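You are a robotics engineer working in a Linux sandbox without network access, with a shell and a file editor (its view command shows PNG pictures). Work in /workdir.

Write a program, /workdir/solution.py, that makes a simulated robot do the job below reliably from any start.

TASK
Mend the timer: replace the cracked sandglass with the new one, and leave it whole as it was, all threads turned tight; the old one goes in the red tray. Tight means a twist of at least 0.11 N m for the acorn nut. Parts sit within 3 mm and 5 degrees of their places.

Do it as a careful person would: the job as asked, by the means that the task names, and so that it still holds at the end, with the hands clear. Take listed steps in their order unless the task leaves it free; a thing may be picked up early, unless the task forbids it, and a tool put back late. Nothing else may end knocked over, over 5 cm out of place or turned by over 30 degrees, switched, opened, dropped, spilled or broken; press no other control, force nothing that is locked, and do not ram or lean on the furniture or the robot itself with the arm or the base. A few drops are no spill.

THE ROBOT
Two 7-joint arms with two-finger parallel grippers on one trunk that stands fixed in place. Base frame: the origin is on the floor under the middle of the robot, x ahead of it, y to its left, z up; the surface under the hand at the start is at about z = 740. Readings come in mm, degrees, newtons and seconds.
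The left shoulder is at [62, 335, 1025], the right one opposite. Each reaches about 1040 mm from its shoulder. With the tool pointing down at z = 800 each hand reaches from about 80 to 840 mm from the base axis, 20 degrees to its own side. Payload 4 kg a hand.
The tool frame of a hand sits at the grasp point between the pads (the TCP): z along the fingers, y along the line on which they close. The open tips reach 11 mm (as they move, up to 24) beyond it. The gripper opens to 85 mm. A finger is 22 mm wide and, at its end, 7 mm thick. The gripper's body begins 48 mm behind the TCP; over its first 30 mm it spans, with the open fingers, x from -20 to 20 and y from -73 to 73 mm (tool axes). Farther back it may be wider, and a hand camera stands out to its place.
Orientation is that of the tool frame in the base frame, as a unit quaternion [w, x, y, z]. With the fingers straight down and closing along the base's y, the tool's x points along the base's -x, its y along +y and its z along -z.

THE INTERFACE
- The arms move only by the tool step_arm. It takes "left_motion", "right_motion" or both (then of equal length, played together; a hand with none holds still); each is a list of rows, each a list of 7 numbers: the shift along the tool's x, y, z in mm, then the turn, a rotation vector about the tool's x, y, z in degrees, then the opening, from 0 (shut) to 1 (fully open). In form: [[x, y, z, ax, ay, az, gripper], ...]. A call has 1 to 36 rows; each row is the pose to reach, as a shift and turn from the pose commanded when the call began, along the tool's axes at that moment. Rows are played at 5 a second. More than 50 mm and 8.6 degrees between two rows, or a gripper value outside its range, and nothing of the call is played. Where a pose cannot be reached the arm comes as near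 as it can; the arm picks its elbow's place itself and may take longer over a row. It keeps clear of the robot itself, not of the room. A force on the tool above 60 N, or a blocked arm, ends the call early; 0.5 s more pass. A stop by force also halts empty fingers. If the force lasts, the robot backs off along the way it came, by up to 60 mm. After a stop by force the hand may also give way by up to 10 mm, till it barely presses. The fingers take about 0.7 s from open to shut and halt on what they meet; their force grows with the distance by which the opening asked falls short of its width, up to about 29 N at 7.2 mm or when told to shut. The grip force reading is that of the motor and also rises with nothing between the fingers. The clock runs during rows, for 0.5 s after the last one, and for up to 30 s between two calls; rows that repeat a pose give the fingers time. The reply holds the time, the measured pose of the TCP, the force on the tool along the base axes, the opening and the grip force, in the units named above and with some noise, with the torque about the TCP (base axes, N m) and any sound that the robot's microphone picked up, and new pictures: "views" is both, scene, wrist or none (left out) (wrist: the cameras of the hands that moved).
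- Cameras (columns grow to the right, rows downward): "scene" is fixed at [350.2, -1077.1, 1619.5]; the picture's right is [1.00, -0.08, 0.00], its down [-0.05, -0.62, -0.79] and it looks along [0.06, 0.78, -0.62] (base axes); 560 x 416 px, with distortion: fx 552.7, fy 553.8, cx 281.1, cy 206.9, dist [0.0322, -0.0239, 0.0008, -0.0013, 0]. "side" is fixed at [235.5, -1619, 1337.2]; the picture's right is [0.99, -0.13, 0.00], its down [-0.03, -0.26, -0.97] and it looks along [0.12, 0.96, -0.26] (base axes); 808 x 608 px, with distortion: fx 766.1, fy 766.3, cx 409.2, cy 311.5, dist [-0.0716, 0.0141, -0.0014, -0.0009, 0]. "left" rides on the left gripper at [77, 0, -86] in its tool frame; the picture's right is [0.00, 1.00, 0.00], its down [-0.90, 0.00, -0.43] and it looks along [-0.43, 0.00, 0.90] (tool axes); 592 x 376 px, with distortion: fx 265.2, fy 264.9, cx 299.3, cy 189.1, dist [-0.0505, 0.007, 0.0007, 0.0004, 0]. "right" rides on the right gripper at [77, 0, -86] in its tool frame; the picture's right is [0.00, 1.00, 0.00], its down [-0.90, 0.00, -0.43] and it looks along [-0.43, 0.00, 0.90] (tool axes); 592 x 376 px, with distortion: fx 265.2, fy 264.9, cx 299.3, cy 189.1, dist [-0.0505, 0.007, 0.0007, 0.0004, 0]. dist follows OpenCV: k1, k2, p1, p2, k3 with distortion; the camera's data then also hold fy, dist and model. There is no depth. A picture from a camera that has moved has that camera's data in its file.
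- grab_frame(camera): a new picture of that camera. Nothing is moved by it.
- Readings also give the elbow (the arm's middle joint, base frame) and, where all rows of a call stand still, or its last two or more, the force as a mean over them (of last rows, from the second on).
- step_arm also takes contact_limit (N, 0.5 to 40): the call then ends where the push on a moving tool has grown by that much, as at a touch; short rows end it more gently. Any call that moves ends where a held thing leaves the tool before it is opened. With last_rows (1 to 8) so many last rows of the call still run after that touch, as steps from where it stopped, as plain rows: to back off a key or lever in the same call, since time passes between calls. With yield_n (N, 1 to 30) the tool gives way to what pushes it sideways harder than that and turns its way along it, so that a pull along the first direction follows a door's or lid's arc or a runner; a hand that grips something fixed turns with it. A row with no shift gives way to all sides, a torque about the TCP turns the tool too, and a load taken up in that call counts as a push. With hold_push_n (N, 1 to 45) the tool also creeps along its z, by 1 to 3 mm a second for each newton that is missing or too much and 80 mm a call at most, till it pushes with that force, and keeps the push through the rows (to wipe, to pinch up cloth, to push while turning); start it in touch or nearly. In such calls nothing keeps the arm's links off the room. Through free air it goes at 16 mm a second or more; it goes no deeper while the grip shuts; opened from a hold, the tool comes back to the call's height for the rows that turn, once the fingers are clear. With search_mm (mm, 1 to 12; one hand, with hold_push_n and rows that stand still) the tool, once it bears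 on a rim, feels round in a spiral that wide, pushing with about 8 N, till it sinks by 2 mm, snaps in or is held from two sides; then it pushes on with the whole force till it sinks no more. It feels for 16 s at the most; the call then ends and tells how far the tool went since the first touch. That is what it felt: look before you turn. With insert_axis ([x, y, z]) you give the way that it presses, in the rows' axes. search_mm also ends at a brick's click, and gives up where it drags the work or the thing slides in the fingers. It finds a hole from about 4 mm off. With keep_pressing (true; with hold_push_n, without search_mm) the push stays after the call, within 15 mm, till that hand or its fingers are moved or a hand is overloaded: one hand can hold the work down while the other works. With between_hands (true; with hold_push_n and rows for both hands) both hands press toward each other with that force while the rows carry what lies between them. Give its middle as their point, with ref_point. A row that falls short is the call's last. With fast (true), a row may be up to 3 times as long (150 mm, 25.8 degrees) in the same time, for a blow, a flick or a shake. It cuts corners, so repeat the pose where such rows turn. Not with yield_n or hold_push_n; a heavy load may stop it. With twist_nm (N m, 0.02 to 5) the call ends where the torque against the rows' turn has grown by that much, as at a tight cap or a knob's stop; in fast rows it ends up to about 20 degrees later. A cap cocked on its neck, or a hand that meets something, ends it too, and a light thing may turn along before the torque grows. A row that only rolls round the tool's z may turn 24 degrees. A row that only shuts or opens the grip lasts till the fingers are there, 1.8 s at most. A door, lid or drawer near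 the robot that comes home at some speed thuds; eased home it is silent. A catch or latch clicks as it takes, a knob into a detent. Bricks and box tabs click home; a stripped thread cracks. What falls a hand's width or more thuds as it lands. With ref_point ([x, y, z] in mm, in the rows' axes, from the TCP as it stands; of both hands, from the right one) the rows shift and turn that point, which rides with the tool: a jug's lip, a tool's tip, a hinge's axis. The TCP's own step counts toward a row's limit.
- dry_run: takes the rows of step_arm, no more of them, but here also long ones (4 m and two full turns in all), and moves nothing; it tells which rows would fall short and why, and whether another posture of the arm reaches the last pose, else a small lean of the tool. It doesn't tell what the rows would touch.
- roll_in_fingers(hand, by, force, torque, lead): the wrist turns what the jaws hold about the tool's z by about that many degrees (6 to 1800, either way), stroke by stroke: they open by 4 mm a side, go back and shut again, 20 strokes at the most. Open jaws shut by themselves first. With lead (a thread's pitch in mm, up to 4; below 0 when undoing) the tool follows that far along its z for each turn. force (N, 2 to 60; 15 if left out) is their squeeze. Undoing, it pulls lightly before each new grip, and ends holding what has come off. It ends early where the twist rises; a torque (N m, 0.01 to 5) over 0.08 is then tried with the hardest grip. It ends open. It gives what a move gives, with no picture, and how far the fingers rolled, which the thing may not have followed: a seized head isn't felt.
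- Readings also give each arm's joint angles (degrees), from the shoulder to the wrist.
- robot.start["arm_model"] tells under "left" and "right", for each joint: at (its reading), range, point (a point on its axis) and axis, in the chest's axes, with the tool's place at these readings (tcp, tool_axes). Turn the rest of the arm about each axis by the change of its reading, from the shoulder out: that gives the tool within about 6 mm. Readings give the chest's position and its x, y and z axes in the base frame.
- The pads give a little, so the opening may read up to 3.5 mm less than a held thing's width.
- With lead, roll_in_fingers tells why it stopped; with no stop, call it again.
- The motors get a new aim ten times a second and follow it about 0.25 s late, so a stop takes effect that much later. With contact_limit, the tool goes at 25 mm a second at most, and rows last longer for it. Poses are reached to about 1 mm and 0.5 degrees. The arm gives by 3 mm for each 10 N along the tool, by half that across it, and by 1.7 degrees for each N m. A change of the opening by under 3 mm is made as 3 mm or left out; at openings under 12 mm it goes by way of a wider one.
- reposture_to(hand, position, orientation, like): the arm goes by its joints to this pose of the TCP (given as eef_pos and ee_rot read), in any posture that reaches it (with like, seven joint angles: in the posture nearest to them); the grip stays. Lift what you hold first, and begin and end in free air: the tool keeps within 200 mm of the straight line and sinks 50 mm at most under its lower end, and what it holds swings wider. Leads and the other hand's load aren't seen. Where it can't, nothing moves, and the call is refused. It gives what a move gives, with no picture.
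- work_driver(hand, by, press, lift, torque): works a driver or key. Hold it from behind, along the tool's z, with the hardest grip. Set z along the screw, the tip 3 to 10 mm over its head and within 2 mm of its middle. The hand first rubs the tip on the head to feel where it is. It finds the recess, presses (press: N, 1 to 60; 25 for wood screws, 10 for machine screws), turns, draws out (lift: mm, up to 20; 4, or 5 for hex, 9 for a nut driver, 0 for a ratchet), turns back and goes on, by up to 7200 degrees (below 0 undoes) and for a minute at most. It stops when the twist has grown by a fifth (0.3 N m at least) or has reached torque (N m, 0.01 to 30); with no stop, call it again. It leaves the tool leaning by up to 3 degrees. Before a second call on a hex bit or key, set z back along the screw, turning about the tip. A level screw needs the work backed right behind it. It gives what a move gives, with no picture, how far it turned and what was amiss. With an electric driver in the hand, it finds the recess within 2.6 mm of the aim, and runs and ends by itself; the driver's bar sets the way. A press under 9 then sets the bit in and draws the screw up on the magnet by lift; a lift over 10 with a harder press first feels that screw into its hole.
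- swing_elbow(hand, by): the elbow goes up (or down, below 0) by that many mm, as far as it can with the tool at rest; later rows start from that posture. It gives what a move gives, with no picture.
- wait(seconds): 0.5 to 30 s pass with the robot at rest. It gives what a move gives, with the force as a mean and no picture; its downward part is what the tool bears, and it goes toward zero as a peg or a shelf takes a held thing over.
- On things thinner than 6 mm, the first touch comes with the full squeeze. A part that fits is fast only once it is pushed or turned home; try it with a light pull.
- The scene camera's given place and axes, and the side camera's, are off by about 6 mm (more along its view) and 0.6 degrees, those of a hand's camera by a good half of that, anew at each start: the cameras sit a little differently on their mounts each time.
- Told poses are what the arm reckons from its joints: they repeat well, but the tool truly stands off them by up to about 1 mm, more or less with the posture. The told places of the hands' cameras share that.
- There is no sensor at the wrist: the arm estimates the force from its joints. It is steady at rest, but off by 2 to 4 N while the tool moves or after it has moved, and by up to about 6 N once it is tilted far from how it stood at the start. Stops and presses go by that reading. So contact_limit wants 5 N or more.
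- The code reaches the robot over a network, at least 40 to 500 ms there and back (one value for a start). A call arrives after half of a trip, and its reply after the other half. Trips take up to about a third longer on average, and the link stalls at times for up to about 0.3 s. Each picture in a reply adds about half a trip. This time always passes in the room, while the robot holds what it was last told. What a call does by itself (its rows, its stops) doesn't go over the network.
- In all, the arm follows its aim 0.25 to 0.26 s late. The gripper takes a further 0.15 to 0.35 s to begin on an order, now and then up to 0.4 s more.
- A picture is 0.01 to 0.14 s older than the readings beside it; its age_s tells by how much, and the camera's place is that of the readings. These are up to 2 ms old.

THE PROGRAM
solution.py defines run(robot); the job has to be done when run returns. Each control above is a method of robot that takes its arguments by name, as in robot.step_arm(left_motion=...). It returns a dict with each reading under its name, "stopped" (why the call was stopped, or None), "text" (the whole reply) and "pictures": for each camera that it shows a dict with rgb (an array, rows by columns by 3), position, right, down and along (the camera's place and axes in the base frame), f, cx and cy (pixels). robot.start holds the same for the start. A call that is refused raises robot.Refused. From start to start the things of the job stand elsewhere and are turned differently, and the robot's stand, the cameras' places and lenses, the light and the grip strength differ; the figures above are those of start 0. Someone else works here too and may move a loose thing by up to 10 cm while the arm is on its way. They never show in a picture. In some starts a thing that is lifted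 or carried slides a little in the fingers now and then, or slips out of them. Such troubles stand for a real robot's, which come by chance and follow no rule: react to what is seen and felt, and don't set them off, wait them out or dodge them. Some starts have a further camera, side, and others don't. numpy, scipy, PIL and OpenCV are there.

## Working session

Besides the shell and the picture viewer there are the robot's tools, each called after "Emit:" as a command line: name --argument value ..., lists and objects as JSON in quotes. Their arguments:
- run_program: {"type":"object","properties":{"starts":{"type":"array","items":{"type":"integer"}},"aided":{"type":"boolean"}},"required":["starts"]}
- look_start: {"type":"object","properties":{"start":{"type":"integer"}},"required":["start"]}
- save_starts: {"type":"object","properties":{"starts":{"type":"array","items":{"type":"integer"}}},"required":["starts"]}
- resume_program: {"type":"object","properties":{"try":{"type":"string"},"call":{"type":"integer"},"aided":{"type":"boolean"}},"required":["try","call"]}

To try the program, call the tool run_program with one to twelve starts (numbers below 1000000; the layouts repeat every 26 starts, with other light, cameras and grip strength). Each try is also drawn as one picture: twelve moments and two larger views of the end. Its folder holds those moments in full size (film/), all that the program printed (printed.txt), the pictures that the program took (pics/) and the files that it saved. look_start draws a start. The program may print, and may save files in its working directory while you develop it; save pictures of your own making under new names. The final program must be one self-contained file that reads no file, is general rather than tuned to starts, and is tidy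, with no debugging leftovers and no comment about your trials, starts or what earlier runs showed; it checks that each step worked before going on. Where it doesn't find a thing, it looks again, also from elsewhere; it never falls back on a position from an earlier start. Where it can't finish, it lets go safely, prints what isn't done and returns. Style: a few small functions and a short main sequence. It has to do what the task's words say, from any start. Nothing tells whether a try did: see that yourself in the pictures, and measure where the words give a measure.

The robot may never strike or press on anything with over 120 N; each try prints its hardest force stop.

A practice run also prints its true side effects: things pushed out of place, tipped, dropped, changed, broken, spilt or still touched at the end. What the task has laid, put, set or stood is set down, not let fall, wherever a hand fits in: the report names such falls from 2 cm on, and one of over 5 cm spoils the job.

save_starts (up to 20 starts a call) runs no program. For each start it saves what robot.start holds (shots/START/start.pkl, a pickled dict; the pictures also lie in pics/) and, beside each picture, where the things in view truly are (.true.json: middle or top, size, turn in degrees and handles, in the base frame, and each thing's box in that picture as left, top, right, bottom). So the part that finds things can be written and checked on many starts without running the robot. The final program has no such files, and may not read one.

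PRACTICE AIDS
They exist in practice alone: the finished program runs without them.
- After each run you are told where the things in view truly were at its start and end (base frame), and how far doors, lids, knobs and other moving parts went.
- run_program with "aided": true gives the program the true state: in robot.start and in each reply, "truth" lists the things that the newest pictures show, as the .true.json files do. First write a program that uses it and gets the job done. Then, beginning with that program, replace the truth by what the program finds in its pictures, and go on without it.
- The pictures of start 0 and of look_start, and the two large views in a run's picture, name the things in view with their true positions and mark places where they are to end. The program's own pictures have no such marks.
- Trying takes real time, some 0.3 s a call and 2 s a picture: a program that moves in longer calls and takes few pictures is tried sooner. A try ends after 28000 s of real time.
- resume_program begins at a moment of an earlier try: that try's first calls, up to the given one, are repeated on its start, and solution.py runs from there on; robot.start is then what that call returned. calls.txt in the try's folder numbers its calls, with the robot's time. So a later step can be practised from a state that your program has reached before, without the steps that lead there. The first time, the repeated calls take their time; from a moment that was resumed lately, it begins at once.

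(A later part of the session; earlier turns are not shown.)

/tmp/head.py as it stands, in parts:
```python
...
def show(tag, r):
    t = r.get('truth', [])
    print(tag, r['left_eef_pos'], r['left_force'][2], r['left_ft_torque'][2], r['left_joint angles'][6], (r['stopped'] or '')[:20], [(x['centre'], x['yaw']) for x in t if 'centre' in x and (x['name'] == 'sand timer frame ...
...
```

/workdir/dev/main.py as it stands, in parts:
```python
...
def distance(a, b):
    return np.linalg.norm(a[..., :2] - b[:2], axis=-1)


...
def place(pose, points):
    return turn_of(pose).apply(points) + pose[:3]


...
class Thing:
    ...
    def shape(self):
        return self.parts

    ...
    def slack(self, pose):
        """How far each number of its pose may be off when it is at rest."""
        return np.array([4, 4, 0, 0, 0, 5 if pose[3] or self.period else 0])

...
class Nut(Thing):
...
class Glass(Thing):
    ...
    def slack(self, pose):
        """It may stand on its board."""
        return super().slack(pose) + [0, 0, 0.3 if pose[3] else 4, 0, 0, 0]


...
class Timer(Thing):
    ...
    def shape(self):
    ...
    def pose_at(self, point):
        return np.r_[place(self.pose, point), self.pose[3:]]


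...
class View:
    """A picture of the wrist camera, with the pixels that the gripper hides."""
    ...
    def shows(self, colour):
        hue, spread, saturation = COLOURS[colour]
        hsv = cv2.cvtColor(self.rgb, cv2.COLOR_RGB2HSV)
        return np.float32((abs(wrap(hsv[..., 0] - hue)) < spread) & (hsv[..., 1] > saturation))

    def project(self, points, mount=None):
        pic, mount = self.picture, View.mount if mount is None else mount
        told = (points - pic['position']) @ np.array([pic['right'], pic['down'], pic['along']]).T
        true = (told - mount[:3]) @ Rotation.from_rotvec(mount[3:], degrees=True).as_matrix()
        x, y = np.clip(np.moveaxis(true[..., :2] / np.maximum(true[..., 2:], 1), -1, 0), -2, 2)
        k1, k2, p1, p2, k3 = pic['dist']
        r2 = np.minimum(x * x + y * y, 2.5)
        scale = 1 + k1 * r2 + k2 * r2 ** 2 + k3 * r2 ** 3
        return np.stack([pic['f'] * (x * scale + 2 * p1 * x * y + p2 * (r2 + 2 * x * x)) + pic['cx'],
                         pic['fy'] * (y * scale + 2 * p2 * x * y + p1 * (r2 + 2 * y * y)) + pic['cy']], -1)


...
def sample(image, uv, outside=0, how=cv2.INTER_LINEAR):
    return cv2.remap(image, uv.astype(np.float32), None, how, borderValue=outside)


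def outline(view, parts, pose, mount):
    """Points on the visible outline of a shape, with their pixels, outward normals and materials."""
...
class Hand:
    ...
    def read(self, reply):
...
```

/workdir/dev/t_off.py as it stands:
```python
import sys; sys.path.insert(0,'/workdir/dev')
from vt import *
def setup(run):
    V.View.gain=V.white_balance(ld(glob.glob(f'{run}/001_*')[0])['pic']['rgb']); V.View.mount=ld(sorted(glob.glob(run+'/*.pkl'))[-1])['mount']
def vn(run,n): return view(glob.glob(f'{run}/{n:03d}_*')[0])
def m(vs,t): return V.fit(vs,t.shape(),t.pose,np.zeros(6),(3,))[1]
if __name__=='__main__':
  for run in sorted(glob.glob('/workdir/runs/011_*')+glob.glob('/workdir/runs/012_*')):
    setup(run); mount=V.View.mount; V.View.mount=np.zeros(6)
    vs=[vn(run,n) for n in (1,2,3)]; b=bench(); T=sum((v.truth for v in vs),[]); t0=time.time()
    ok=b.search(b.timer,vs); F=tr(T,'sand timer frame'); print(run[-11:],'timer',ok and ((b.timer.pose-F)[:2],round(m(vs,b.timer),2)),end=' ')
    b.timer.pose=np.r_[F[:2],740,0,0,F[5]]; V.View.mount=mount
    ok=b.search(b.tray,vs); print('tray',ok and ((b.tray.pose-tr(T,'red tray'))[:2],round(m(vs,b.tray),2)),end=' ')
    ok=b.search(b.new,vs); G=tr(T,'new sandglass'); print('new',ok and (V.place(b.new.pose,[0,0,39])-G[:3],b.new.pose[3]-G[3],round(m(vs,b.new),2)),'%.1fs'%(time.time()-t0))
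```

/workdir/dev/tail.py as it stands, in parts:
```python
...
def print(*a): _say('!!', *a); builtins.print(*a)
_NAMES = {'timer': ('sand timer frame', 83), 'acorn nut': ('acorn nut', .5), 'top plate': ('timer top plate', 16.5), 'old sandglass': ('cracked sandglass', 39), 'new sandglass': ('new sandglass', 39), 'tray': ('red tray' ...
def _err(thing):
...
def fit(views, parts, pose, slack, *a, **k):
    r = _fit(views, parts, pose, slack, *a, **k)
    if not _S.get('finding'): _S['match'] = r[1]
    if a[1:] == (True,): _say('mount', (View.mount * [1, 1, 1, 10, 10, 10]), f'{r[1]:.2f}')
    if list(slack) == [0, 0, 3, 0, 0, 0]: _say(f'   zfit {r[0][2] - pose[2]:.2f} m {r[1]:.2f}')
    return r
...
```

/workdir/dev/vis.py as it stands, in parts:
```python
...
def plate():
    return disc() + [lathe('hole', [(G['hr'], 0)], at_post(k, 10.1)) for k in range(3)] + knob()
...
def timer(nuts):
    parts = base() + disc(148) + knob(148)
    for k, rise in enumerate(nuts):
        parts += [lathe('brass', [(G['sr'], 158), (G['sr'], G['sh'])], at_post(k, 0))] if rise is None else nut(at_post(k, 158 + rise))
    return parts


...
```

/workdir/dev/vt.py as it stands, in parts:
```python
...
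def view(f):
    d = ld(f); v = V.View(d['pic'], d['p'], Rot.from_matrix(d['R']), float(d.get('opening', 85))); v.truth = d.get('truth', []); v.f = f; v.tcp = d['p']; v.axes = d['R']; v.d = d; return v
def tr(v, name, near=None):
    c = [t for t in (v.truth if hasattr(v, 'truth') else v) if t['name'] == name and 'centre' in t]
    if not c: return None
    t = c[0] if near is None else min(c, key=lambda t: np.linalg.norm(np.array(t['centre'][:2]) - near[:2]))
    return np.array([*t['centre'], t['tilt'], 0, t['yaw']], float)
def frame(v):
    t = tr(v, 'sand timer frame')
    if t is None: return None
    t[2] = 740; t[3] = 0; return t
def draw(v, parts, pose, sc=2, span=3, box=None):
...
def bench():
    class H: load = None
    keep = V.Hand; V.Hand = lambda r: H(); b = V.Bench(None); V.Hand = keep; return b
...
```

```bash
cd /workdir; grep -h 'slipped' runs/*/log.txt | wc -l; grep 'slipped' runs/*/log.txt | cut -c1-120; cat > dev/t_lie.py <<'E'
from t_off import *
def crop(v, c, r=24, sc=5, pose=None, parts=None):
    uv = v.project(np.array([c[:3]]))[0]
    d = np.linalg.norm(c[:3]-v.picture['position']); r = int(265*26/d)
    im = draw(v, parts, pose, sc=8) if pose is not None else cv2.resize(np.clip(255*(v.rgb[...,::-1]/255)**.75,0,255).astype(np.uint8),None,fx=8,fy=8,interpolation=cv2.INTER_CUBIC)
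    im = cv2.getRectSubPix(im,(16*r,16*r),(float(uv[0]*8+4),float(uv[1]*8+4)))
    return cv2.resize(im,(200,200),interpolation=cv2.INTER_AREA)
if __name__=='__main__':
    ims=[]
    for run,ns in (('/workdir/runs/018_start1',(20,21,22,23,24,27,28,31,32,33,34,39,45,46)),('/workdir/runs/018_start24',(86,87,88,90,93,94,95))):
        setup(run)
        for n in ns:
            v=vn(run,n); ts=[t for t in v.truth if t['name']=='acorn nut' and 'centre' in t and t['centre'][2]<800]
            t=min(ts,key=lambda t:np.linalg.norm(np.array(t['centre'][:2])-v.tcp[:2]))
            im=crop(v,np.array(t['centre'])); cv2.putText(im,f"{n} t{t['tilt']} y{t['yaw']}",(2,14),0,.5,(255,255,255)); ims.append(im)
    show(ims,7)
E
cd dev; OMP_NUM_THREADS=1 python3 t_lie.py
```

```text
14
runs/012_start24/log.txt:515 !! unscrew: the acorn nut slipped out of the fingers
runs/012_start73/log.txt:797 !! screw_on: the acorn nut slipped out of the fingers
runs/012_start73/log.txt:819 !! screw_on: the acorn nut slipped out of the fingers
runs/012_start73/log.txt:839 !! screw_on: the acorn nut slipped out of the fingers
runs/014_start24/log.txt:558 !! unscrew: the acorn nut slipped out of the fingers
runs/014_start33/log.txt:820 !! screw_on: the acorn nut slipped out of the fingers
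runs/014_start44/log.txt:235 !! unscrew: the acorn nut slipped out of the fingers
runs/014_start65/log.txt:838 !! screw_on: the acorn nut slipped out of the fingers
runs/014_start73/log.txt:1230 !! screw_on: the acorn nut slipped out of the fingers
runs/014_start73/log.txt:1280 !! screw_on: the acorn nut slipped out of the fingers
runs/014_start73/log.txt:1382 !! screw_on: the acorn nut slipped out of the fingers
runs/015_start24/log.txt:1093 !! screw_on: the acorn nut slipped out of the fingers
runs/015_start44/log.txt:130 !! stand_new_glass: the new sandglass slipped out of the fingers
runs/018_start24/log.txt:891 !! screw_on: the acorn nut slipped out of the fingers
```

View /tmp/m.png

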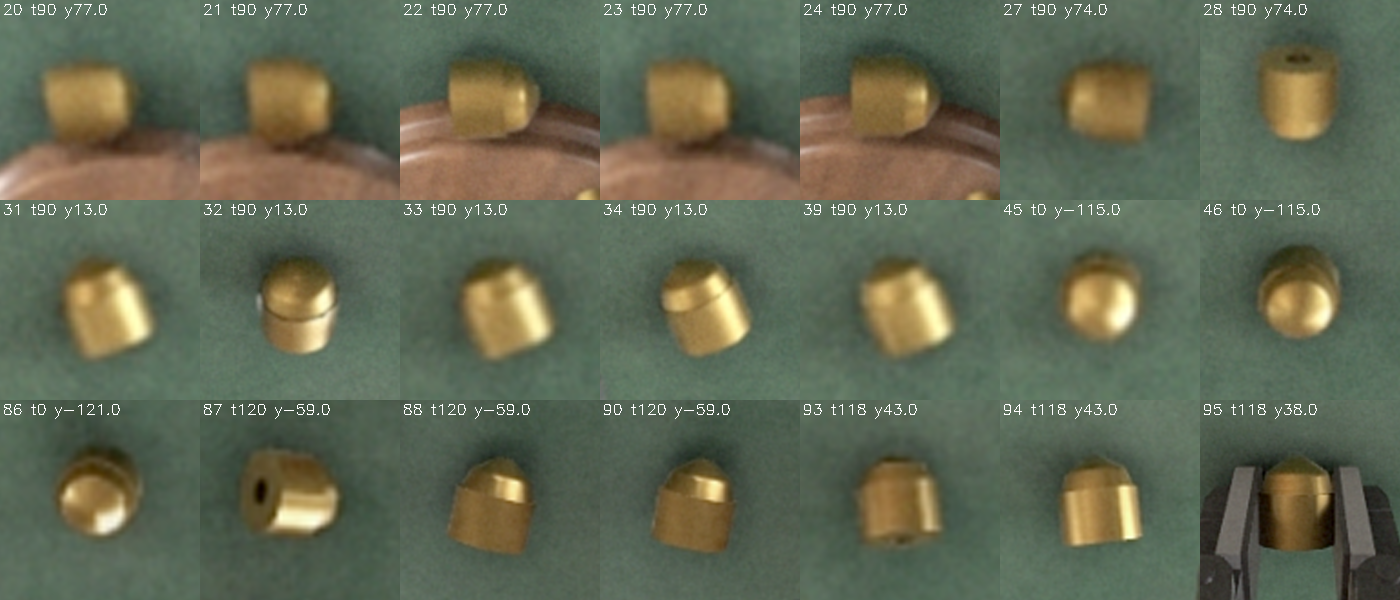

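```bash
cd /workdir/dev; cat > t_lie2.py <<'E'
from t_lie import *
ims=[]
for run,ns in (('/workdir/runs/018_start1',(25,26,29,43,44,47)),):
    setup(run)
    for n in ns:
        v=vn(run,n); nut=V.Nut(0); pose=v.d['load'][1]
        pose,mm=V.fit([v],nut.shape(),pose,[2,2,2,5,0,5],strict=False); print(n,pose,mm)
        c=pose[:3]; uv=v.project(np.array([c]))[0]
        im=draw(v,nut.shape(),pose,sc=6); ims.append(cv2.getRectSubPix(im,(460,460),(float(uv[0]*6),float(uv[1]*6))))
show(ims,3)
E
OMP_NUM_THREADS=1 python3 t_lie2.py
```

```text
25 [512.94   8.04 750.03  92.93   0.   256.91] 0.7596790570911222
26 [ 588.52  456.77  789.53   90.94    0.13 -106.22] 0.9545454545454546
29 [588.65 458.16 750.43  91.08   0.   254.  ] 0.9210526315789473
43 [590.87 456.26 750.4   88.22   0.   194.74] 0.9069767441860465
44 [586.55 455.46 789.62  -1.32   0.18   0.19] 0.9371493931395779
47 [588.15 454.48 750.5    0.21   0.    -0.01] 0.9485649199387134
```

View /tmp/m.png

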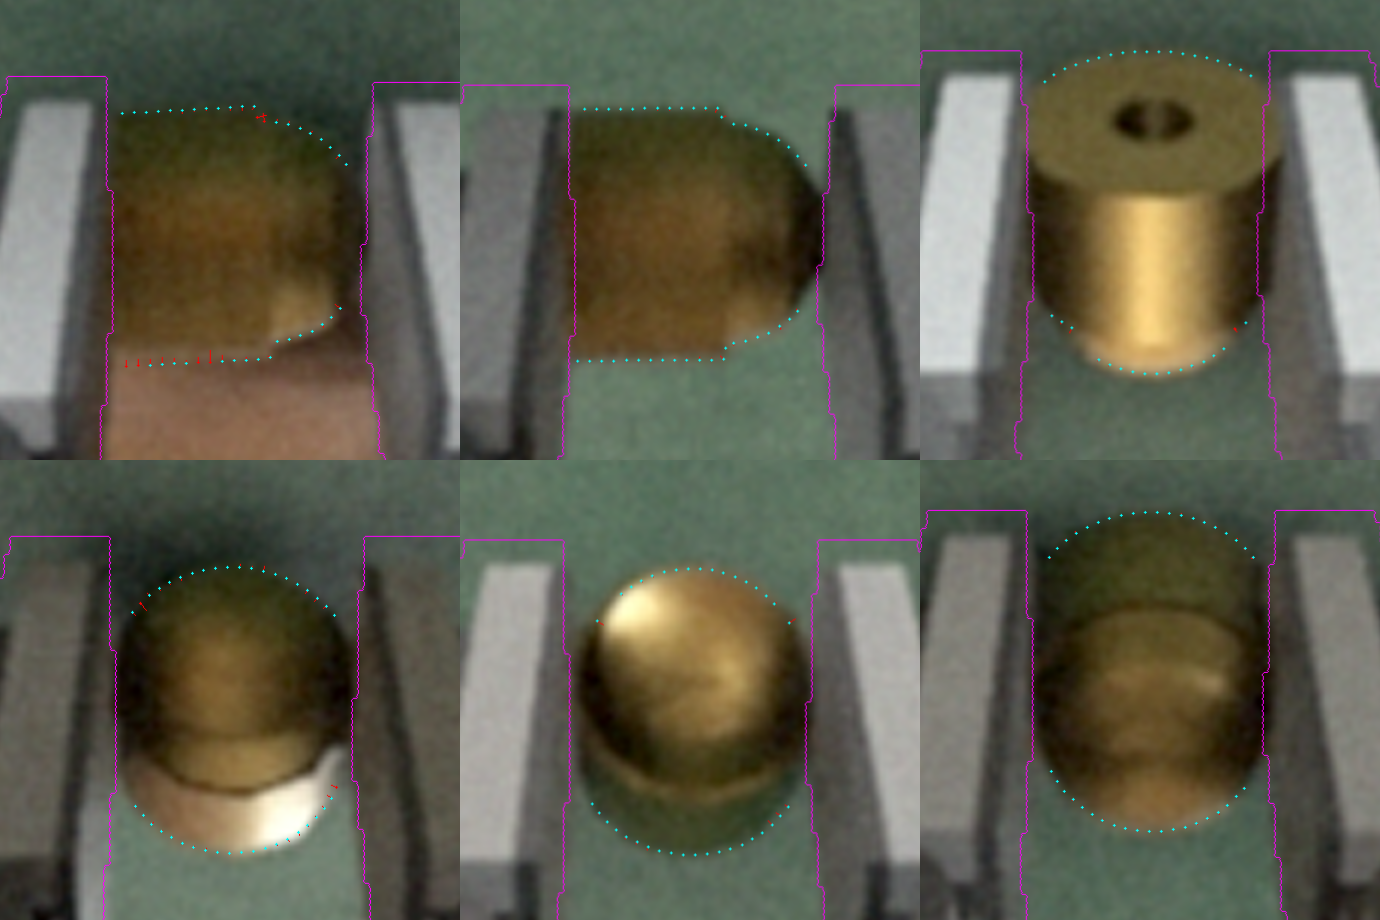

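```bash
cd /workdir/dev; cat > t_lie3.py <<'E'
from t_off import *
from multiprocessing import Pool
def ring(views,nut,pose):
    o=[(v,*V.outline(v,nut.shape(),pose,V.View.mount)) for v in views]
    r=[V.sample(v.shows('brass'),uv[:,None]+n[:,None]*[[-2.5],[2.5]]) for v,_,uv,n,_ in o if len(uv)]
    if not r: return 0
    i,o=np.vstack(r).T; return np.mean(i*(1-o))
def best(vs,spot,roll):
    nut=V.Nut(0); sl=np.array([4,4,0,0,0,5 if roll else 0])
    gs=[np.r_[spot,750.5,roll,0,t] for t in (range(0,360,15) if roll else [0])]
    p=max((V.fit(vs,nut.shape(),g,2*sl,(12,8,4)) for g in gs),key=lambda r:r[1])[0]
    p,mm=V.fit(vs,nut.shape(),p,sl); return p,mm,ring(vs,nut,p)
def job(run):
    setup(run); out=[]; k=0
    for f in sorted(glob.glob(run+'/*.pkl')):
        if 'screw' not in f: continue
        v=view(f)
        if v.d['load']: continue
        for t in v.truth:
            if t['name']=='acorn nut' and 'centre' in t and t['centre'][2]<760 and np.linalg.norm(np.array(t['centre'][:2])-v.tcp[:2])<25 and v.tcp[2]>800:
                if t['tilt']<10:
                    k+=1
                    if k%3: continue
                c=np.array(t['centre'][:2])+[1,1]
                out.append((run[-11:],f.split('/')[-1][:3],t['tilt'],round(v.tcp[2]),[best([v],c,r)[1:] for r in (0,90,119)]))
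    return out
if __name__=='__main__':
    runs=sorted(sum((glob.glob(f'/workdir/runs/{b}_*') for b in ('014','015','018')),[]))
    R=sum(Pool(12).map(job,runs),[]); pickle.dump(R,open('/tmp/lie3.pkl','wb'))
    up=[r for r in R if r[2]<10]
    for far in (1,0):
        A=np.array([np.ravel(r[4]) for r in up if (r[3]>900)==far]); print('upright far',far,len(A)); print(np.quantile(A,[0,.05,.5,.95,1],axis=0)); d=A[:,0]-np.maximum(A[:,2],A[:,4]); print('margin',np.sort(d)[:12],np.median(d))
    for r in R:
        if r[2]>=10: print(r[:4],np.array(r[4]).T.ravel())
E
nproc; time OMP_NUM_THREADS=1 python3 t_lie3.py
```

```text
2
upright far 1 28
[[0.56 0.55 0.4  0.31 0.37 0.31]
 [0.64 0.76 0.4  0.44 0.42 0.46]
 [0.81 0.88 0.47 0.68 0.52 0.68]
 [0.92 1.   0.56 0.83 0.66 0.85]
 [0.93 1.   0.6  0.88 0.68 0.87]]
margin [0.05 0.09 0.16 0.16 0.16 0.18 0.19 0.19 0.19 0.2  0.21 0.21] 0.2786517783291977
upright far 0 22
[[0.75 0.41 0.45 0.4  0.52 0.44]
 [0.77 0.52 0.45 0.44 0.55 0.44]
 [0.89 0.91 0.57 0.62 0.6  0.68]
 [0.93 1.   0.66 0.81 0.67 0.77]
 [0.94 1.   0.66 0.82 0.68 0.79]]
margin [0.14 0.14 0.18 0.2  0.24 0.24 0.24 0.25 0.26 0.27 0.27 0.27] 0.2714035319473611
('014_start73', '135', 90, 963) [0.66 0.59 0.59 0.94 1.   0.74]
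('014_start73', '136', 90, 817) [0.75 0.81 0.67 0.85 0.8  0.62]
('/015_start1', '020', 120, 965) [0.78 0.91 0.91 0.89 0.98 0.96]
('/015_start1', '021', 120, 965) [0.65 0.94 0.91 0.87 0.99 0.98]
('/015_start1', '022', 120, 965) [0.57 0.91 0.94 0.8  1.   0.98]
('/015_start1', '023', 120, 966) [0.5  0.94 0.94 0.9  1.   0.98]
('/015_start1', '024', 120, 966) [0.56 0.94 0.94 0.91 1.   0.99]
('/015_start1', '025', 120, 965) [0.56 0.88 0.88 0.86 1.   1.  ]
('/015_start1', '026', 120, 964) [0.69 0.91 0.94 0.92 1.   1.  ]
('/015_start1', '027', 120, 965) [0.56 0.83 0.88 0.89 1.   0.92]
('/018_start1', '020', 90, 964) [0.64 0.8  0.75 0.79 0.72 0.76]
('/018_start1', '021', 90, 965) [0.59 0.75 0.72 0.75 0.77 0.6 ]
('/018_start1', '022', 90, 818) [0.58 0.7  0.51 0.56 0.97 0.63]
('/018_start1', '023', 90, 965) [0.59 0.74 0.77 0.76 0.93 0.81]
('/018_start1', '024', 90, 818) [0.65 0.6  0.54 0.56 0.95 0.72]
('/018_start1', '027', 90, 965) [0.48 0.65 0.59 0.9  0.84 0.73]
('/018_start1', '028', 90, 840) [0.7  0.79 0.61 0.98 1.   0.96]
('/018_start1', '031', 90, 965) [0.74 0.57 0.56 0.76 0.82 0.61]
('/018_start1', '032', 90, 818) [0.64 0.6  0.56 0.85 0.85 0.67]
('/018_start1', '033', 90, 964) [0.69 0.63 0.64 0.82 0.96 0.74]
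('/018_start1', '034', 90, 816) [0.4  0.72 0.66 0.91 0.99 0.84]
('/018_start1', '035', 90, 964) [0.73 0.53 0.55 0.79 0.91 0.72]
('/018_start1', '036', 90, 818) [0.69 0.65 0.54 0.86 0.72 0.63]
('/018_start1', '037', 90, 966) [0.72 0.62 0.58 0.78 0.89 0.73]
('/018_start1', '038', 90, 815) [0.43 0.68 0.61 0.79 0.99 0.8 ]
('/018_start1', '039', 90, 966) [0.74 0.59 0.49 0.81 0.78 0.78]
('/018_start1', '040', 90, 815) [0.45 0.65 0.59 0.89 1.   0.79]
('/018_start1', '041', 90, 966) [0.73 0.59 0.47 0.76 0.9  0.68]
('/018_start1', '042', 90, 818) [0.67 0.65 0.56 0.81 0.82 0.68]
('018_start24', '087', 120, 965) [0.52 0.76 0.81 0.43 0.77 0.82]
('018_start24', '088', 120, 817) [0.53 0.61 0.76 0.44 0.7  1.  ]
('018_start24', '089', 120, 966) [0.6  0.74 0.88 0.42 0.8  0.83]
('018_start24', '090', 120, 816) [0.6  0.56 0.76 0.47 0.69 1.  ]
('018_start24', '093', 118, 965) [0.89 0.65 0.59 0.95 0.8  0.9 ]
('018_start24', '094', 118, 816) [0.44 0.51 0.62 0.79 0.74 0.97]
('018_start24', '120', 90, 965) [0.69 0.77 0.5  0.91 0.85 0.91]
('018_start24', '121', 90, 815) [0.46 0.77 0.49 0.66 0.91 0.7 ]
('018_start24', '122', 90, 964) [0.67 0.8  0.61 0.86 0.85 0.75]
('018_start24', '123', 90, 840) [0.57 0.83 0.72 0.75 1.   0.97]
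('018_start24', '126', 90, 965) [0.75 0.68 0.64 0.58 0.67 0.72]
('018_start24', '127', 90, 818) [0.64 0.65 0.53 0.84 0.81 0.77]
('018_start73', '081', 90, 964) [0.69 0.65 0.69 0.93 1.   0.95]
('018_start73', '082', 90, 839) [0.76 0.96 0.66 0.92 1.   0.99]
('018_start73', '085', 90, 964) [0.76 0.62 0.61 0.85 0.85 0.92]
('018_start73', '086', 90, 818) [0.71 0.61 0.56 0.85 0.88 0.62]
('018_start73', '106', 90, 965) [0.81 0.42 0.55 0.91 0.92 0.86]
('018_start73', '107', 90, 815) [0.45 0.68 0.63 0.89 0.98 0.85]
('018_start73', '108', 90, 965) [0.74 0.62 0.53 0.84 0.91 0.98]
('018_start73', '109', 90, 818) [0.72 0.68 0.61 0.87 0.8  0.64]
('/018_start8', '037', 90, 965) [0.67 0.71 0.65 0.89 0.87 0.99]
('/018_start8', '038', 90, 840) [0.72 0.85 0.7  0.94 1.   1.  ]
('/018_start8', '041', 90, 965) [0.73 0.64 0.67 0.81 0.86 0.94]
('/018_start8', '042', 90, 818) [0.7  0.74 0.57 0.96 0.87 0.8 ]
real	0m20.372s
user	0m38.613s
sys	0m0.787s
```

```bash
cd /workdir/dev; cat > t_lie4.py <<'E'
from t_lie import *
from t_lie3 import best
ims=[]
for run,n,roll in (('/workdir/runs/018_start1',31,90),('/workdir/runs/018_start1',32,90),('/workdir/runs/018_start1',34,90),('/workdir/runs/018_start73',106,90),('/workdir/runs/018_start24',93,119),('/workdir/runs/018_start24',94,119)):
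    setup(run); v=vn(run,n); nut=V.Nut(0)
    ts=[t for t in v.truth if t['name']=='acorn nut' and 'centre' in t and t['centre'][2]<800]
    t=min(ts,key=lambda t:np.linalg.norm(np.array(t['centre'][:2])-v.tcp[:2])); c=np.array(t['centre'])
    for r in (roll,0):
        p,mm,rg=best([v],c[:2],r); print(n,r,p,mm,t['centre'],t['yaw'])
        uv=v.project(np.array([c]))[0]; d=np.linalg.norm(c-v.picture['position']); sc=int(d/20)
        im=draw(v,nut.shape(),p,sc=sc); ims.append(cv2.getRectSubPix(im,(460,460),(float(uv[0]*sc),float(uv[1]*sc))))
show(ims,4)
E
OMP_NUM_THREADS=1 python3 t_lie4.py
```

```text
31 90 [591.44 453.45 750.5   90.     0.    49.46] 0.6363636363636364 [591.0, 457.0, 751.0] 13.0
31 0 [592.48 451.33 750.5    0.     0.     0.  ] 0.7407407407407407 [591.0, 457.0, 751.0] 13.0
32 90 [592.74 450.13 750.5   90.     0.    23.07] 0.6031746031746031 [591.0, 457.0, 751.0] 13.0
32 0 [591.91 450.23 750.5    0.     0.     0.  ] 0.6140350877192983 [591.0, 457.0, 751.0] 13.0
34 90 [591.44 456.55 750.5   90.     0.   198.23] 0.7213114754098361 [591.0, 457.0, 751.0] 13.0
34 0 [590.08 452.26 750.5    0.     0.     0.  ] 0.3953488372093023 [591.0, 457.0, 751.0] 13.0
106 90 [539.35 444.42 750.5   90.     0.   101.89] 0.5428571428571428 [536.0, 448.0, 750.0] -166.0
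106 0 [537.26 441.69 750.5    0.     0.     0.  ] 0.8076923076923077 [536.0, 448.0, 750.0] -166.0
93 119 [583.77 489.06 750.5  119.     0.   311.22] 0.5806451612903226 [588.0, 493.0, 750.0] 43.0
93 0 [588.3  490.37 750.5    0.     0.     0.  ] 0.8888888888888888 [588.0, 493.0, 750.0] 43.0
94 119 [587.35 492.55 750.5  119.     0.   195.49] 0.6228678574446601 [588.0, 493.0, 750.0] 43.0
94 0 [588.56 488.66 750.5    0.     0.     0.  ] 0.4418604651162791 [588.0, 493.0, 750.0] 43.0
```

View /tmp/m.png

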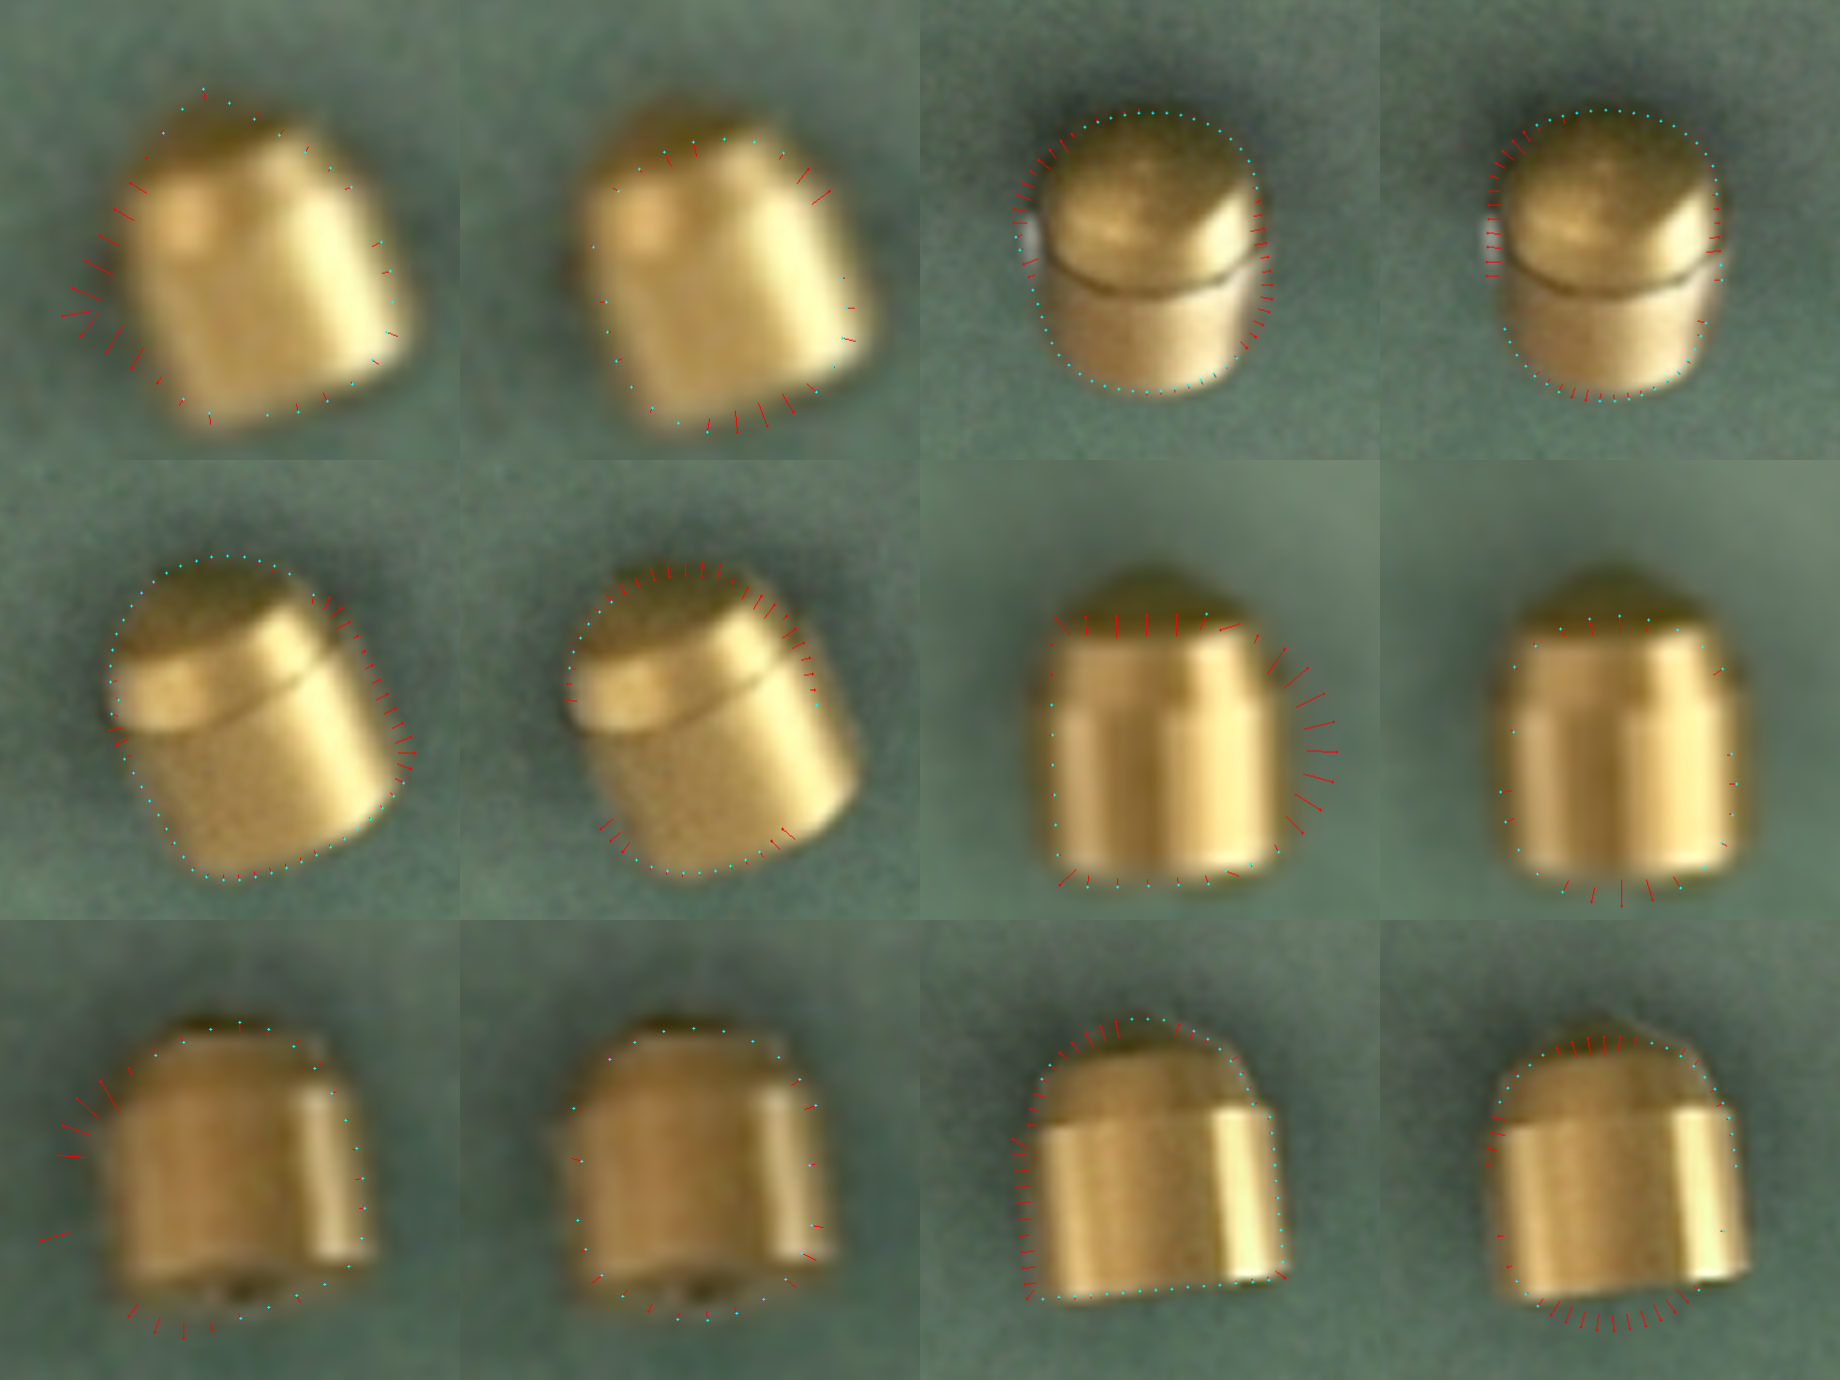

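```bash
cd /workdir/dev; cat > t_lie5.py <<'E'
from t_off import *
import t_lie3, sys
from multiprocessing import Pool
def make(mode,b):
    def ne(view, uv, normal, stuff, span):
        steps = np.arange(-span - 1, span + 1.1, 0.5)
        line = uv[:, None] + steps[:, None] * normal[:, None]
        rgb = sum(V.sample(view.rgb, line + k * normal[:, None, ::-1] * [1, -1]) for k in (-1, 0, 1)) / 3
        den = {'line':rgb.mean((1, 2), keepdims=True),'pix':rgb.mean(2, keepdims=True)}[mode]
        colour = rgb @ [[-1, 0, b], [1, 1, b], [0, -1, b]] / (den + 20)
        green = colour[..., :2].min(2)
        backward = (green[:, :-4] > np.maximum(green[:, 4:], 0.05)) & (stuff != 'hole')[:, None]
        change, steps = np.linalg.norm(colour[:, 4:] - colour[:, :-4], axis=2) * ~backward, steps[2:-2]
        best = np.clip((change * np.exp(-0.5 * (steps / span) ** 2)).argmax(1), 2, len(steps) - 3)
        before, peak, after = (change[np.arange(len(uv)), best + k] for k in (-2, 0, 2))
        sharp = (peak > before) & (peak > after)
        offset = steps[best] + np.where(sharp, 0.5 * (after - before) / (2 * peak - before - after + 1e-9), 0)
        return uv + offset[:, None] * normal, np.minimum(sharp * peak / 0.15, 1)
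    return ne
if __name__=='__main__':
  for mode,b in (('pix',.12),('line',0.0)):
    V.nearest_edges=make(mode,b)
    runs=sorted(sum((glob.glob(f'/workdir/runs/{b}_*') for b in ('014','015','018')),[]))
    R=sum(Pool(2).map(t_lie3.job,runs),[])
    up=[r for r in R if r[2]<10]; print(mode,b)
    for far in (1,0):
        A=np.array([np.ravel(r[4]) for r in up if (r[3]>900)==far]); print('upright far',far,len(A),np.quantile(A[:,0],[0,.05,.5])); d=A[:,0]-np.maximum(A[:,2],A[:,4]); print('  margin',np.sort(d)[:12],np.median(d))
        A=np.array([np.ravel(r[4]) for r in R if r[2]>10 and (r[3]>900)==far]); l=np.maximum(A[:,2],A[:,4]); print('lying far',far,len(A),np.quantile(l,[0,.05,.5])); d=l-A[:,0]; print('  margin',np.sort(d)[:16],np.median(d))
E
time OMP_NUM_THREADS=1 python3 t_lie5.py
```

```text
pix 0.12
upright far 1 28 [0.59 0.74 0.84]
  margin [-0.14 -0.13  0.01  0.01  0.02  0.04  0.1   0.1   0.14  0.15  0.16  0.16] 0.18681100626157504
lying far 1 31 [0.8  0.84 0.92]
  margin [0.06 0.11 0.12 0.15 0.17 0.19 0.2  0.22 0.22 0.23 0.25 0.26 0.28 0.29 0.29 0.3 ] 0.30000000000000004
upright far 0 22 [0.7  0.81 0.87]
  margin [0.06 0.08 0.14 0.15 0.16 0.17 0.17 0.19 0.2  0.2  0.22 0.23] 0.22442808353936672
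lying far 0 22 [0.6  0.67 0.89]
  margin [-0.1  -0.08 -0.    0.02  0.06  0.06  0.07  0.08  0.17  0.2   0.22  0.22  0.26  0.27  0.29  0.33] 0.22227138837422683
line 0.0
upright far 1 28 [0.54 0.68 0.88]
  margin [0.08 0.15 0.18 0.19 0.2  0.21 0.23 0.24 0.24 0.24 0.25 0.25] 0.27146617763381076
lying far 1 31 [0.56 0.64 0.74]
  margin [-0.21 -0.16 -0.11 -0.09 -0.08 -0.08 -0.05 -0.05 -0.05 -0.04 -0.03 -0.03  0.01  0.08  0.11  0.12] 0.11653017627494044
upright far 0 22 [0.62 0.68 0.87]
  margin [0.07 0.1  0.13 0.15 0.15 0.18 0.19 0.25 0.26 0.26 0.27 0.27] 0.2673581044541581
lying far 0 22 [0.58 0.59 0.69]
  margin [-0.08 -0.06 -0.04 -0.04 -0.04 -0.01 -0.    0.01  0.01  0.02  0.09  0.11  0.12  0.12  0.16  0.16] 0.09950028788904142
real	0m36.600s
user	1m5.473s
sys	0m0.828s
```

```bash
cd /workdir/dev; sed -i "s/for mode,b in (('pix',.12),('line',0.0)):/for mode,b in (('pix',0.0),('mix',.12)):/; s/'pix':rgb.mean(2, keepdims=True)}/'pix':rgb.mean(2, keepdims=True),'mix':(rgb.mean(2, keepdims=True)*3+rgb.mean((1,2), keepdims=True))\/4}/" t_lie5.py; OMP_NUM_THREADS=1 python3 t_lie5.py
cat > t_lie6.py <<'E'
from t_off import *
from t_lie5 import make
import re
from multiprocessing import Pool
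def job(run):
    setup(run); out=[]; b=bench()
    # recalibrate
    vs=[vn(run,n) for n in (5,6,7,8)]; F=frame(vs[0])
    if F is None or any('calibrate' not in v.f for v in vs): return []
    V.View.doubt=np.array([4,4,4,.5,.5,.5]); V.fit(vs,b.timer.shape(),F,[5,5,0,0,0,5],(8,5,3,3),True); V.View.doubt=np.zeros(6)
    for line in open(run+'/log.txt'):
        g=re.match(r'\d+  #(\d+) spot (.*?) \[(.*?)\] m (\S+)',line)
        if not g: continue
        v=vn(run,int(g[1])); name=g[2]; x,y,z,yaw=map(float,g[3].split())
        if v.d['load']: continue
        for t,h in zip((b.plate,b.old,b.new,*b.nuts),v.d['homes']): t.home=h
        thing={'timer':b.timer,'acorn nut':V.Nut(0),'top plate':b.plate,'new sandglass':b.new,'tray':b.tray}[name]
        nm,dz={'timer':('sand timer frame',83),'acorn nut':('acorn nut',.5),'top plate':('timer top plate',16.5),'new sandglass':('new sandglass',39),'tray':('red tray',15)}[name]
        T=tr(v,nm,np.array([x,y]))
        if T is None or (T[3]>10 and name!='new sandglass'): continue
        p=np.array([x,y,z,90*(T[3]>45),0,yaw]); p,mm=V.fit([v],thing.shape(),p,thing.slack(p))
        key=name+('_near' if v.tcp[2]<950 else '_far')+('_lie' if T[3]>45 else '')+('_open' if name=='timer' and b.plate.home is None else '')
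        out.append((key,mm,*(V.place(p,[0,0,dz])-T[:3]),float(g[4])))
    return out
if __name__=='__main__':
  for mode,bb in (('line',.12),('pix',.12),('pix',0)):
    V.nearest_edges=make(mode,bb); print(mode,bb)
    runs=sorted(sum((glob.glob(f'/workdir/runs/{b}_*') for b in ('015','018')),[]))
    R=sum(Pool(2).map(job,runs),[])
    for k in sorted({r[0] for r in R}):
        A=np.array([r[1:] for r in R if r[0]==k]); e=np.hypot(A[:,1],A[:,2])
        print(f'  {k:26s}',len(A),'m',np.quantile(A[:,0],[0,.05,.5]),'xy',np.quantile(e,[.5,.95]),'z',np.quantile(A[:,3],[.05,.5,.95]))
E
time OMP_NUM_THREADS=1 python3 t_lie6.py
```

```text
pix 0.0
upright far 1 28 [0.62 0.71 0.83]
  margin [-0.12 -0.11 -0.    0.01  0.04  0.06  0.07  0.08  0.08  0.12  0.12  0.13] 0.17333333333333334
lying far 1 31 [0.78 0.83 0.94]
  margin [0.09 0.11 0.12 0.14 0.15 0.15 0.16 0.22 0.24 0.26 0.26 0.26 0.27 0.29 0.31 0.32] 0.3164983164983165
upright far 0 22 [0.7  0.79 0.88]
  margin [0.07 0.13 0.14 0.14 0.15 0.16 0.16 0.17 0.17 0.19 0.2  0.22] 0.2096978203744554
lying far 0 22 [0.55 0.66 0.89]
  margin [-0.14 -0.07 -0.02  0.03  0.05  0.06  0.09  0.1   0.17  0.19  0.24  0.24  0.25  0.29  0.3   0.36] 0.2384817902588855
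mix 0.12
upright far 1 28 [0.77 0.8  0.88]
  margin [0.01 0.09 0.1  0.11 0.13 0.14 0.14 0.15 0.16 0.16 0.17 0.17] 0.19976098379798568
lying far 1 31 [0.82 0.85 0.91]
  margin [0.06 0.12 0.14 0.17 0.17 0.18 0.2  0.2  0.21 0.22 0.23 0.23 0.23 0.24 0.25 0.25] 0.2497387669801463
upright far 0 22 [0.72 0.78 0.89]
  margin [0.13 0.13 0.16 0.16 0.2  0.2  0.2  0.2  0.2  0.21 0.21 0.21] 0.21153450543833413
lying far 0 22 [0.62 0.67 0.88]
  margin [-0.1  -0.07 -0.03 -0.01  0.01  0.05  0.06  0.09  0.12  0.19  0.24  0.25  0.28  0.29  0.3   0.31] 0.2471162345549472
line 0.12
  acorn nut_far              73 m [0.   0.21 0.74] xy [  1.59 187.91] z [-158.    0.    0.]
  acorn nut_near             65 m [0.29 0.32 0.87] xy [  0.98 179.55] z [-158.    0.    0.]
  new sandglass_far          22 m [0.73 0.74 0.92] xy [1.09 1.58] z [-2.5  -1.43 -0.52]
  new sandglass_far_lie      41 m [0.   0.   0.59] xy [1.1  3.95] z [0.02 0.75 1.26]
  new sandglass_near         14 m [0.54 0.68 0.86] xy [0.89 1.58] z [-1.32 -0.94 -0.58]
  new sandglass_near_lie     16 m [0.32 0.37 0.69] xy [1.18 1.5 ] z [-0.39  0.09  0.54]
  timer_far                  186 m [0.   0.   0.68] xy [0.78 1.65] z [-0.52 -0.1   0.3 ]
  timer_far_open             13 m [0.76 0.76 0.81] xy [0.61 0.97] z [-0.44 -0.27 -0.08]
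  timer_near                 794 m [0.39 0.56 0.73] xy [0.68 1.52] z [-0.57 -0.09  0.52]
  timer_near_open            13 m [0.81 0.82 0.86] xy [0.64 0.98] z [-0.34 -0.15  0.13]
  top plate_far              16 m [0.63 0.63 0.95] xy [0.92 3.65] z [-6.5  0.5  0.5]
  top plate_near             15 m [0.36 0.7  0.9 ] xy [0.53 1.67] z [-1.6  0.5  0.5]
  tray_far                   13 m [0.96 0.96 0.96] xy [0.85 1.55] z [0. 0. 0.]
pix 0.12
  acorn nut_far              73 m [0.   0.14 0.81] xy [  2.32 187.88] z [-158.    0.    0.]
  acorn nut_near             65 m [0.   0.32 0.85] xy [  1.05 179.85] z [-158.    0.    0.]
  new sandglass_far          22 m [0.59 0.62 0.88] xy [0.85 1.42] z [-1.67  0.33  1.97]
  new sandglass_far_lie      41 m [0.   0.   0.43] xy [1.52 4.44] z [0.09 0.79 1.31]
  new sandglass_near         14 m [0.44 0.58 0.77] xy [0.79 1.35] z [-1.13 -0.25  0.31]
  new sandglass_near_lie     16 m [0.31 0.32 0.52] xy [1.01 1.67] z [-0.29  0.18  0.59]
  timer_far                  186 m [0.   0.   0.63] xy [0.79 1.77] z [-0.55 -0.03  0.38]
  timer_far_open             13 m [0.6  0.61 0.72] xy [0.68 1.04] z [-0.49 -0.19  0.02]
  timer_near                 794 m [0.27 0.44 0.6 ] xy [0.71 1.58] z [-0.89 -0.21  0.51]
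  timer_near_open            13 m [0.69 0.69 0.8 ] xy [0.69 1.23] z [-0.3  -0.06  0.26]
  top plate_far              16 m [0.23 0.25 0.52] xy [0.82 2.38] z [-6.5  0.5  0.5]
  top plate_near             15 m [0.18 0.19 0.3 ] xy [0.69 2.06] z [-1.6  0.5  0.5]
  tray_far                   13 m [0.54 0.57 0.85] xy [ 2.35 10.98] z [0. 0. 0.]
pix 0
  acorn nut_far              73 m [0.   0.14 0.79] xy [  2.4  187.65] z [-158.    0.    0.]
  acorn nut_near             65 m [0.   0.29 0.85] xy [  1.06 179.86] z [-158.    0.    0.]
  new sandglass_far          22 m [0.56 0.65 0.88] xy [0.85 1.42] z [-1.66  0.3   1.97]
  new sandglass_far_lie      41 m [0.   0.   0.43] xy [1.51 4.57] z [0.09 0.79 1.31]
  new sandglass_near         14 m [0.43 0.56 0.75] xy [0.79 1.36] z [-1.12 -0.25  0.31]
  new sandglass_near_lie     16 m [0.34 0.35 0.52] xy [1.02 1.61] z [-0.29  0.19  0.59]
  timer_far                  186 m [0.   0.   0.63] xy [0.79 1.78] z [-0.55 -0.03  0.36]
  timer_far_open             13 m [0.59 0.61 0.72] xy [0.68 1.05] z [-0.47 -0.2   0.03]
  timer_near                 794 m [0.28 0.43 0.6 ] xy [0.71 1.58] z [-0.88 -0.21  0.53]
  timer_near_open            13 m [0.68 0.68 0.8 ] xy [0.68 1.22] z [-0.29 -0.06  0.26]
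  top plate_far              16 m [0.12 0.15 0.46] xy [0.82 2.4 ] z [-6.5  0.5  0.5]
  top plate_near             15 m [0.16 0.18 0.31] xy [0.69 2.1 ] z [-1.6  0.5  0.5]
  tray_far                   13 m [0.54 0.56 0.84] xy [ 2.36 10.97] z [0. 0. 0.]
real	0m44.380s
user	1m25.906s
sys	0m1.378s
```

```bash
cd /workdir/dev; cat > t_lie7.py <<'E'
from t_off import *
from t_lie5 import make
import re
from multiprocessing import Pool
def job(run):
    setup(run); out=[]; b=bench(); L=open(run+'/log.txt').read().split('\n'); nut=V.Nut(0)
    for i,line in enumerate(L[:-1]):
        g=re.match(r'\d+  #(\d+) held acorn',line)
        if g:
            v=vn(run,int(g[1])); p=v.d['load'][1]; T=tr(v,'acorn nut',p)
            if T is None or T[3]>10 or abs(p[3])>10 or np.hypot(*(T[:2]-p[:2]))>5: continue
            q,mm=V.fit([v],nut.shape(),p,nut.play,strict=False)
            out.append(('held_'+('table' if p[2]<850 else 'seat' if p[2]<920 else 'timer'),mm,q[2]+.5-T[2]))
        g=re.match(r'\d+  #(\d+) spot timer \[(.*?)\]',line)
        if g and 'zfit' in L[i+1] and 'held' not in L[i+2] and 'held' not in L[i-1]:
            v=vn(run,int(g[1])); x,y,z,yaw=map(float,g[2].split()); b.timer.pose=np.array([x,y,z,0,0,yaw])
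            hs=[h for h in v.d['homes'][3:] if h is not None]
            if not hs: continue
            p=min((b.timer.pose_at(h) for h in hs),key=lambda p:V.distance(p,v.tcp)); T=tr(v,'acorn nut',p)
            if T is None or np.hypot(*(T[:2]-p[:2]))>5: continue
            q,mm=V.fit([v],nut.shape(),p,[0,0,3,0,0,0]); out.append(('gauge_'+v.f.split('/')[-1][4:9],mm,q[2]+.5-T[2]))
    return out
if __name__=='__main__':
  for mode,bb in (('line',.12),('mix',.12)):
    V.nearest_edges=make(mode,bb); print(mode,bb)
    runs=sorted(sum((glob.glob(f'/workdir/runs/{b}_*') for b in ('014','015','018')),[]))
    R=sum(Pool(2).map(job,runs),[])
    for k in sorted({r[0] for r in R}):
        A=np.array([r[1:] for r in R if r[0]==k])
        print(f'  {k:16s}',len(A),'m',np.quantile(A[:,0],[0,.05,.5]),'z',np.quantile(A[:,1],[0,.05,.25,.5,.75,.95,1]))
E
time OMP_NUM_THREADS=1 python3 t_lie7.py
```

```text
line 0.12
  gauge_screw      69 m [0.3  0.42 0.66] z [-2.62 -0.91 -0.36 -0.    0.47  1.18  1.57]
  gauge_unscr      83 m [0.   0.59 0.71] z [-0.74 -0.62 -0.31 -0.02  0.22  0.45  6.4 ]
  held_seat        93 m [0.63 0.71 0.86] z [-2.72 -1.46 -0.5   0.12  0.5   1.31  2.57]
  held_table       166 m [0.4  0.8  0.95] z [-6.39 -0.8  -0.05 -0.02  0.35  1.23  1.98]
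  held_timer       223 m [0.48 0.71 0.88] z [-2.95 -1.41 -0.48 -0.04  0.42  1.39  2.74]
mix 0.12
  gauge_screw      69 m [0.33 0.48 0.64] z [-1.67 -0.99 -0.46  0.21  0.53  1.36  1.84]
  gauge_unscr      83 m [0.   0.52 0.71] z [-0.69 -0.3  -0.02  0.42  0.62  0.97  6.4 ]
  held_seat        93 m [0.44 0.59 0.8 ] z [-3.46 -1.5  -0.53  0.15  0.6   1.31  2.51]
  held_table       166 m [0.42 0.71 0.95] z [-6.03 -0.79 -0.01  0.14  0.45  1.28  1.97]
  held_timer       223 m [0.44 0.59 0.81] z [-2.84 -1.37 -0.37  0.06  0.64  1.55  2.92]
real	0m7.153s
user	0m12.550s
sys	0m0.499s
```

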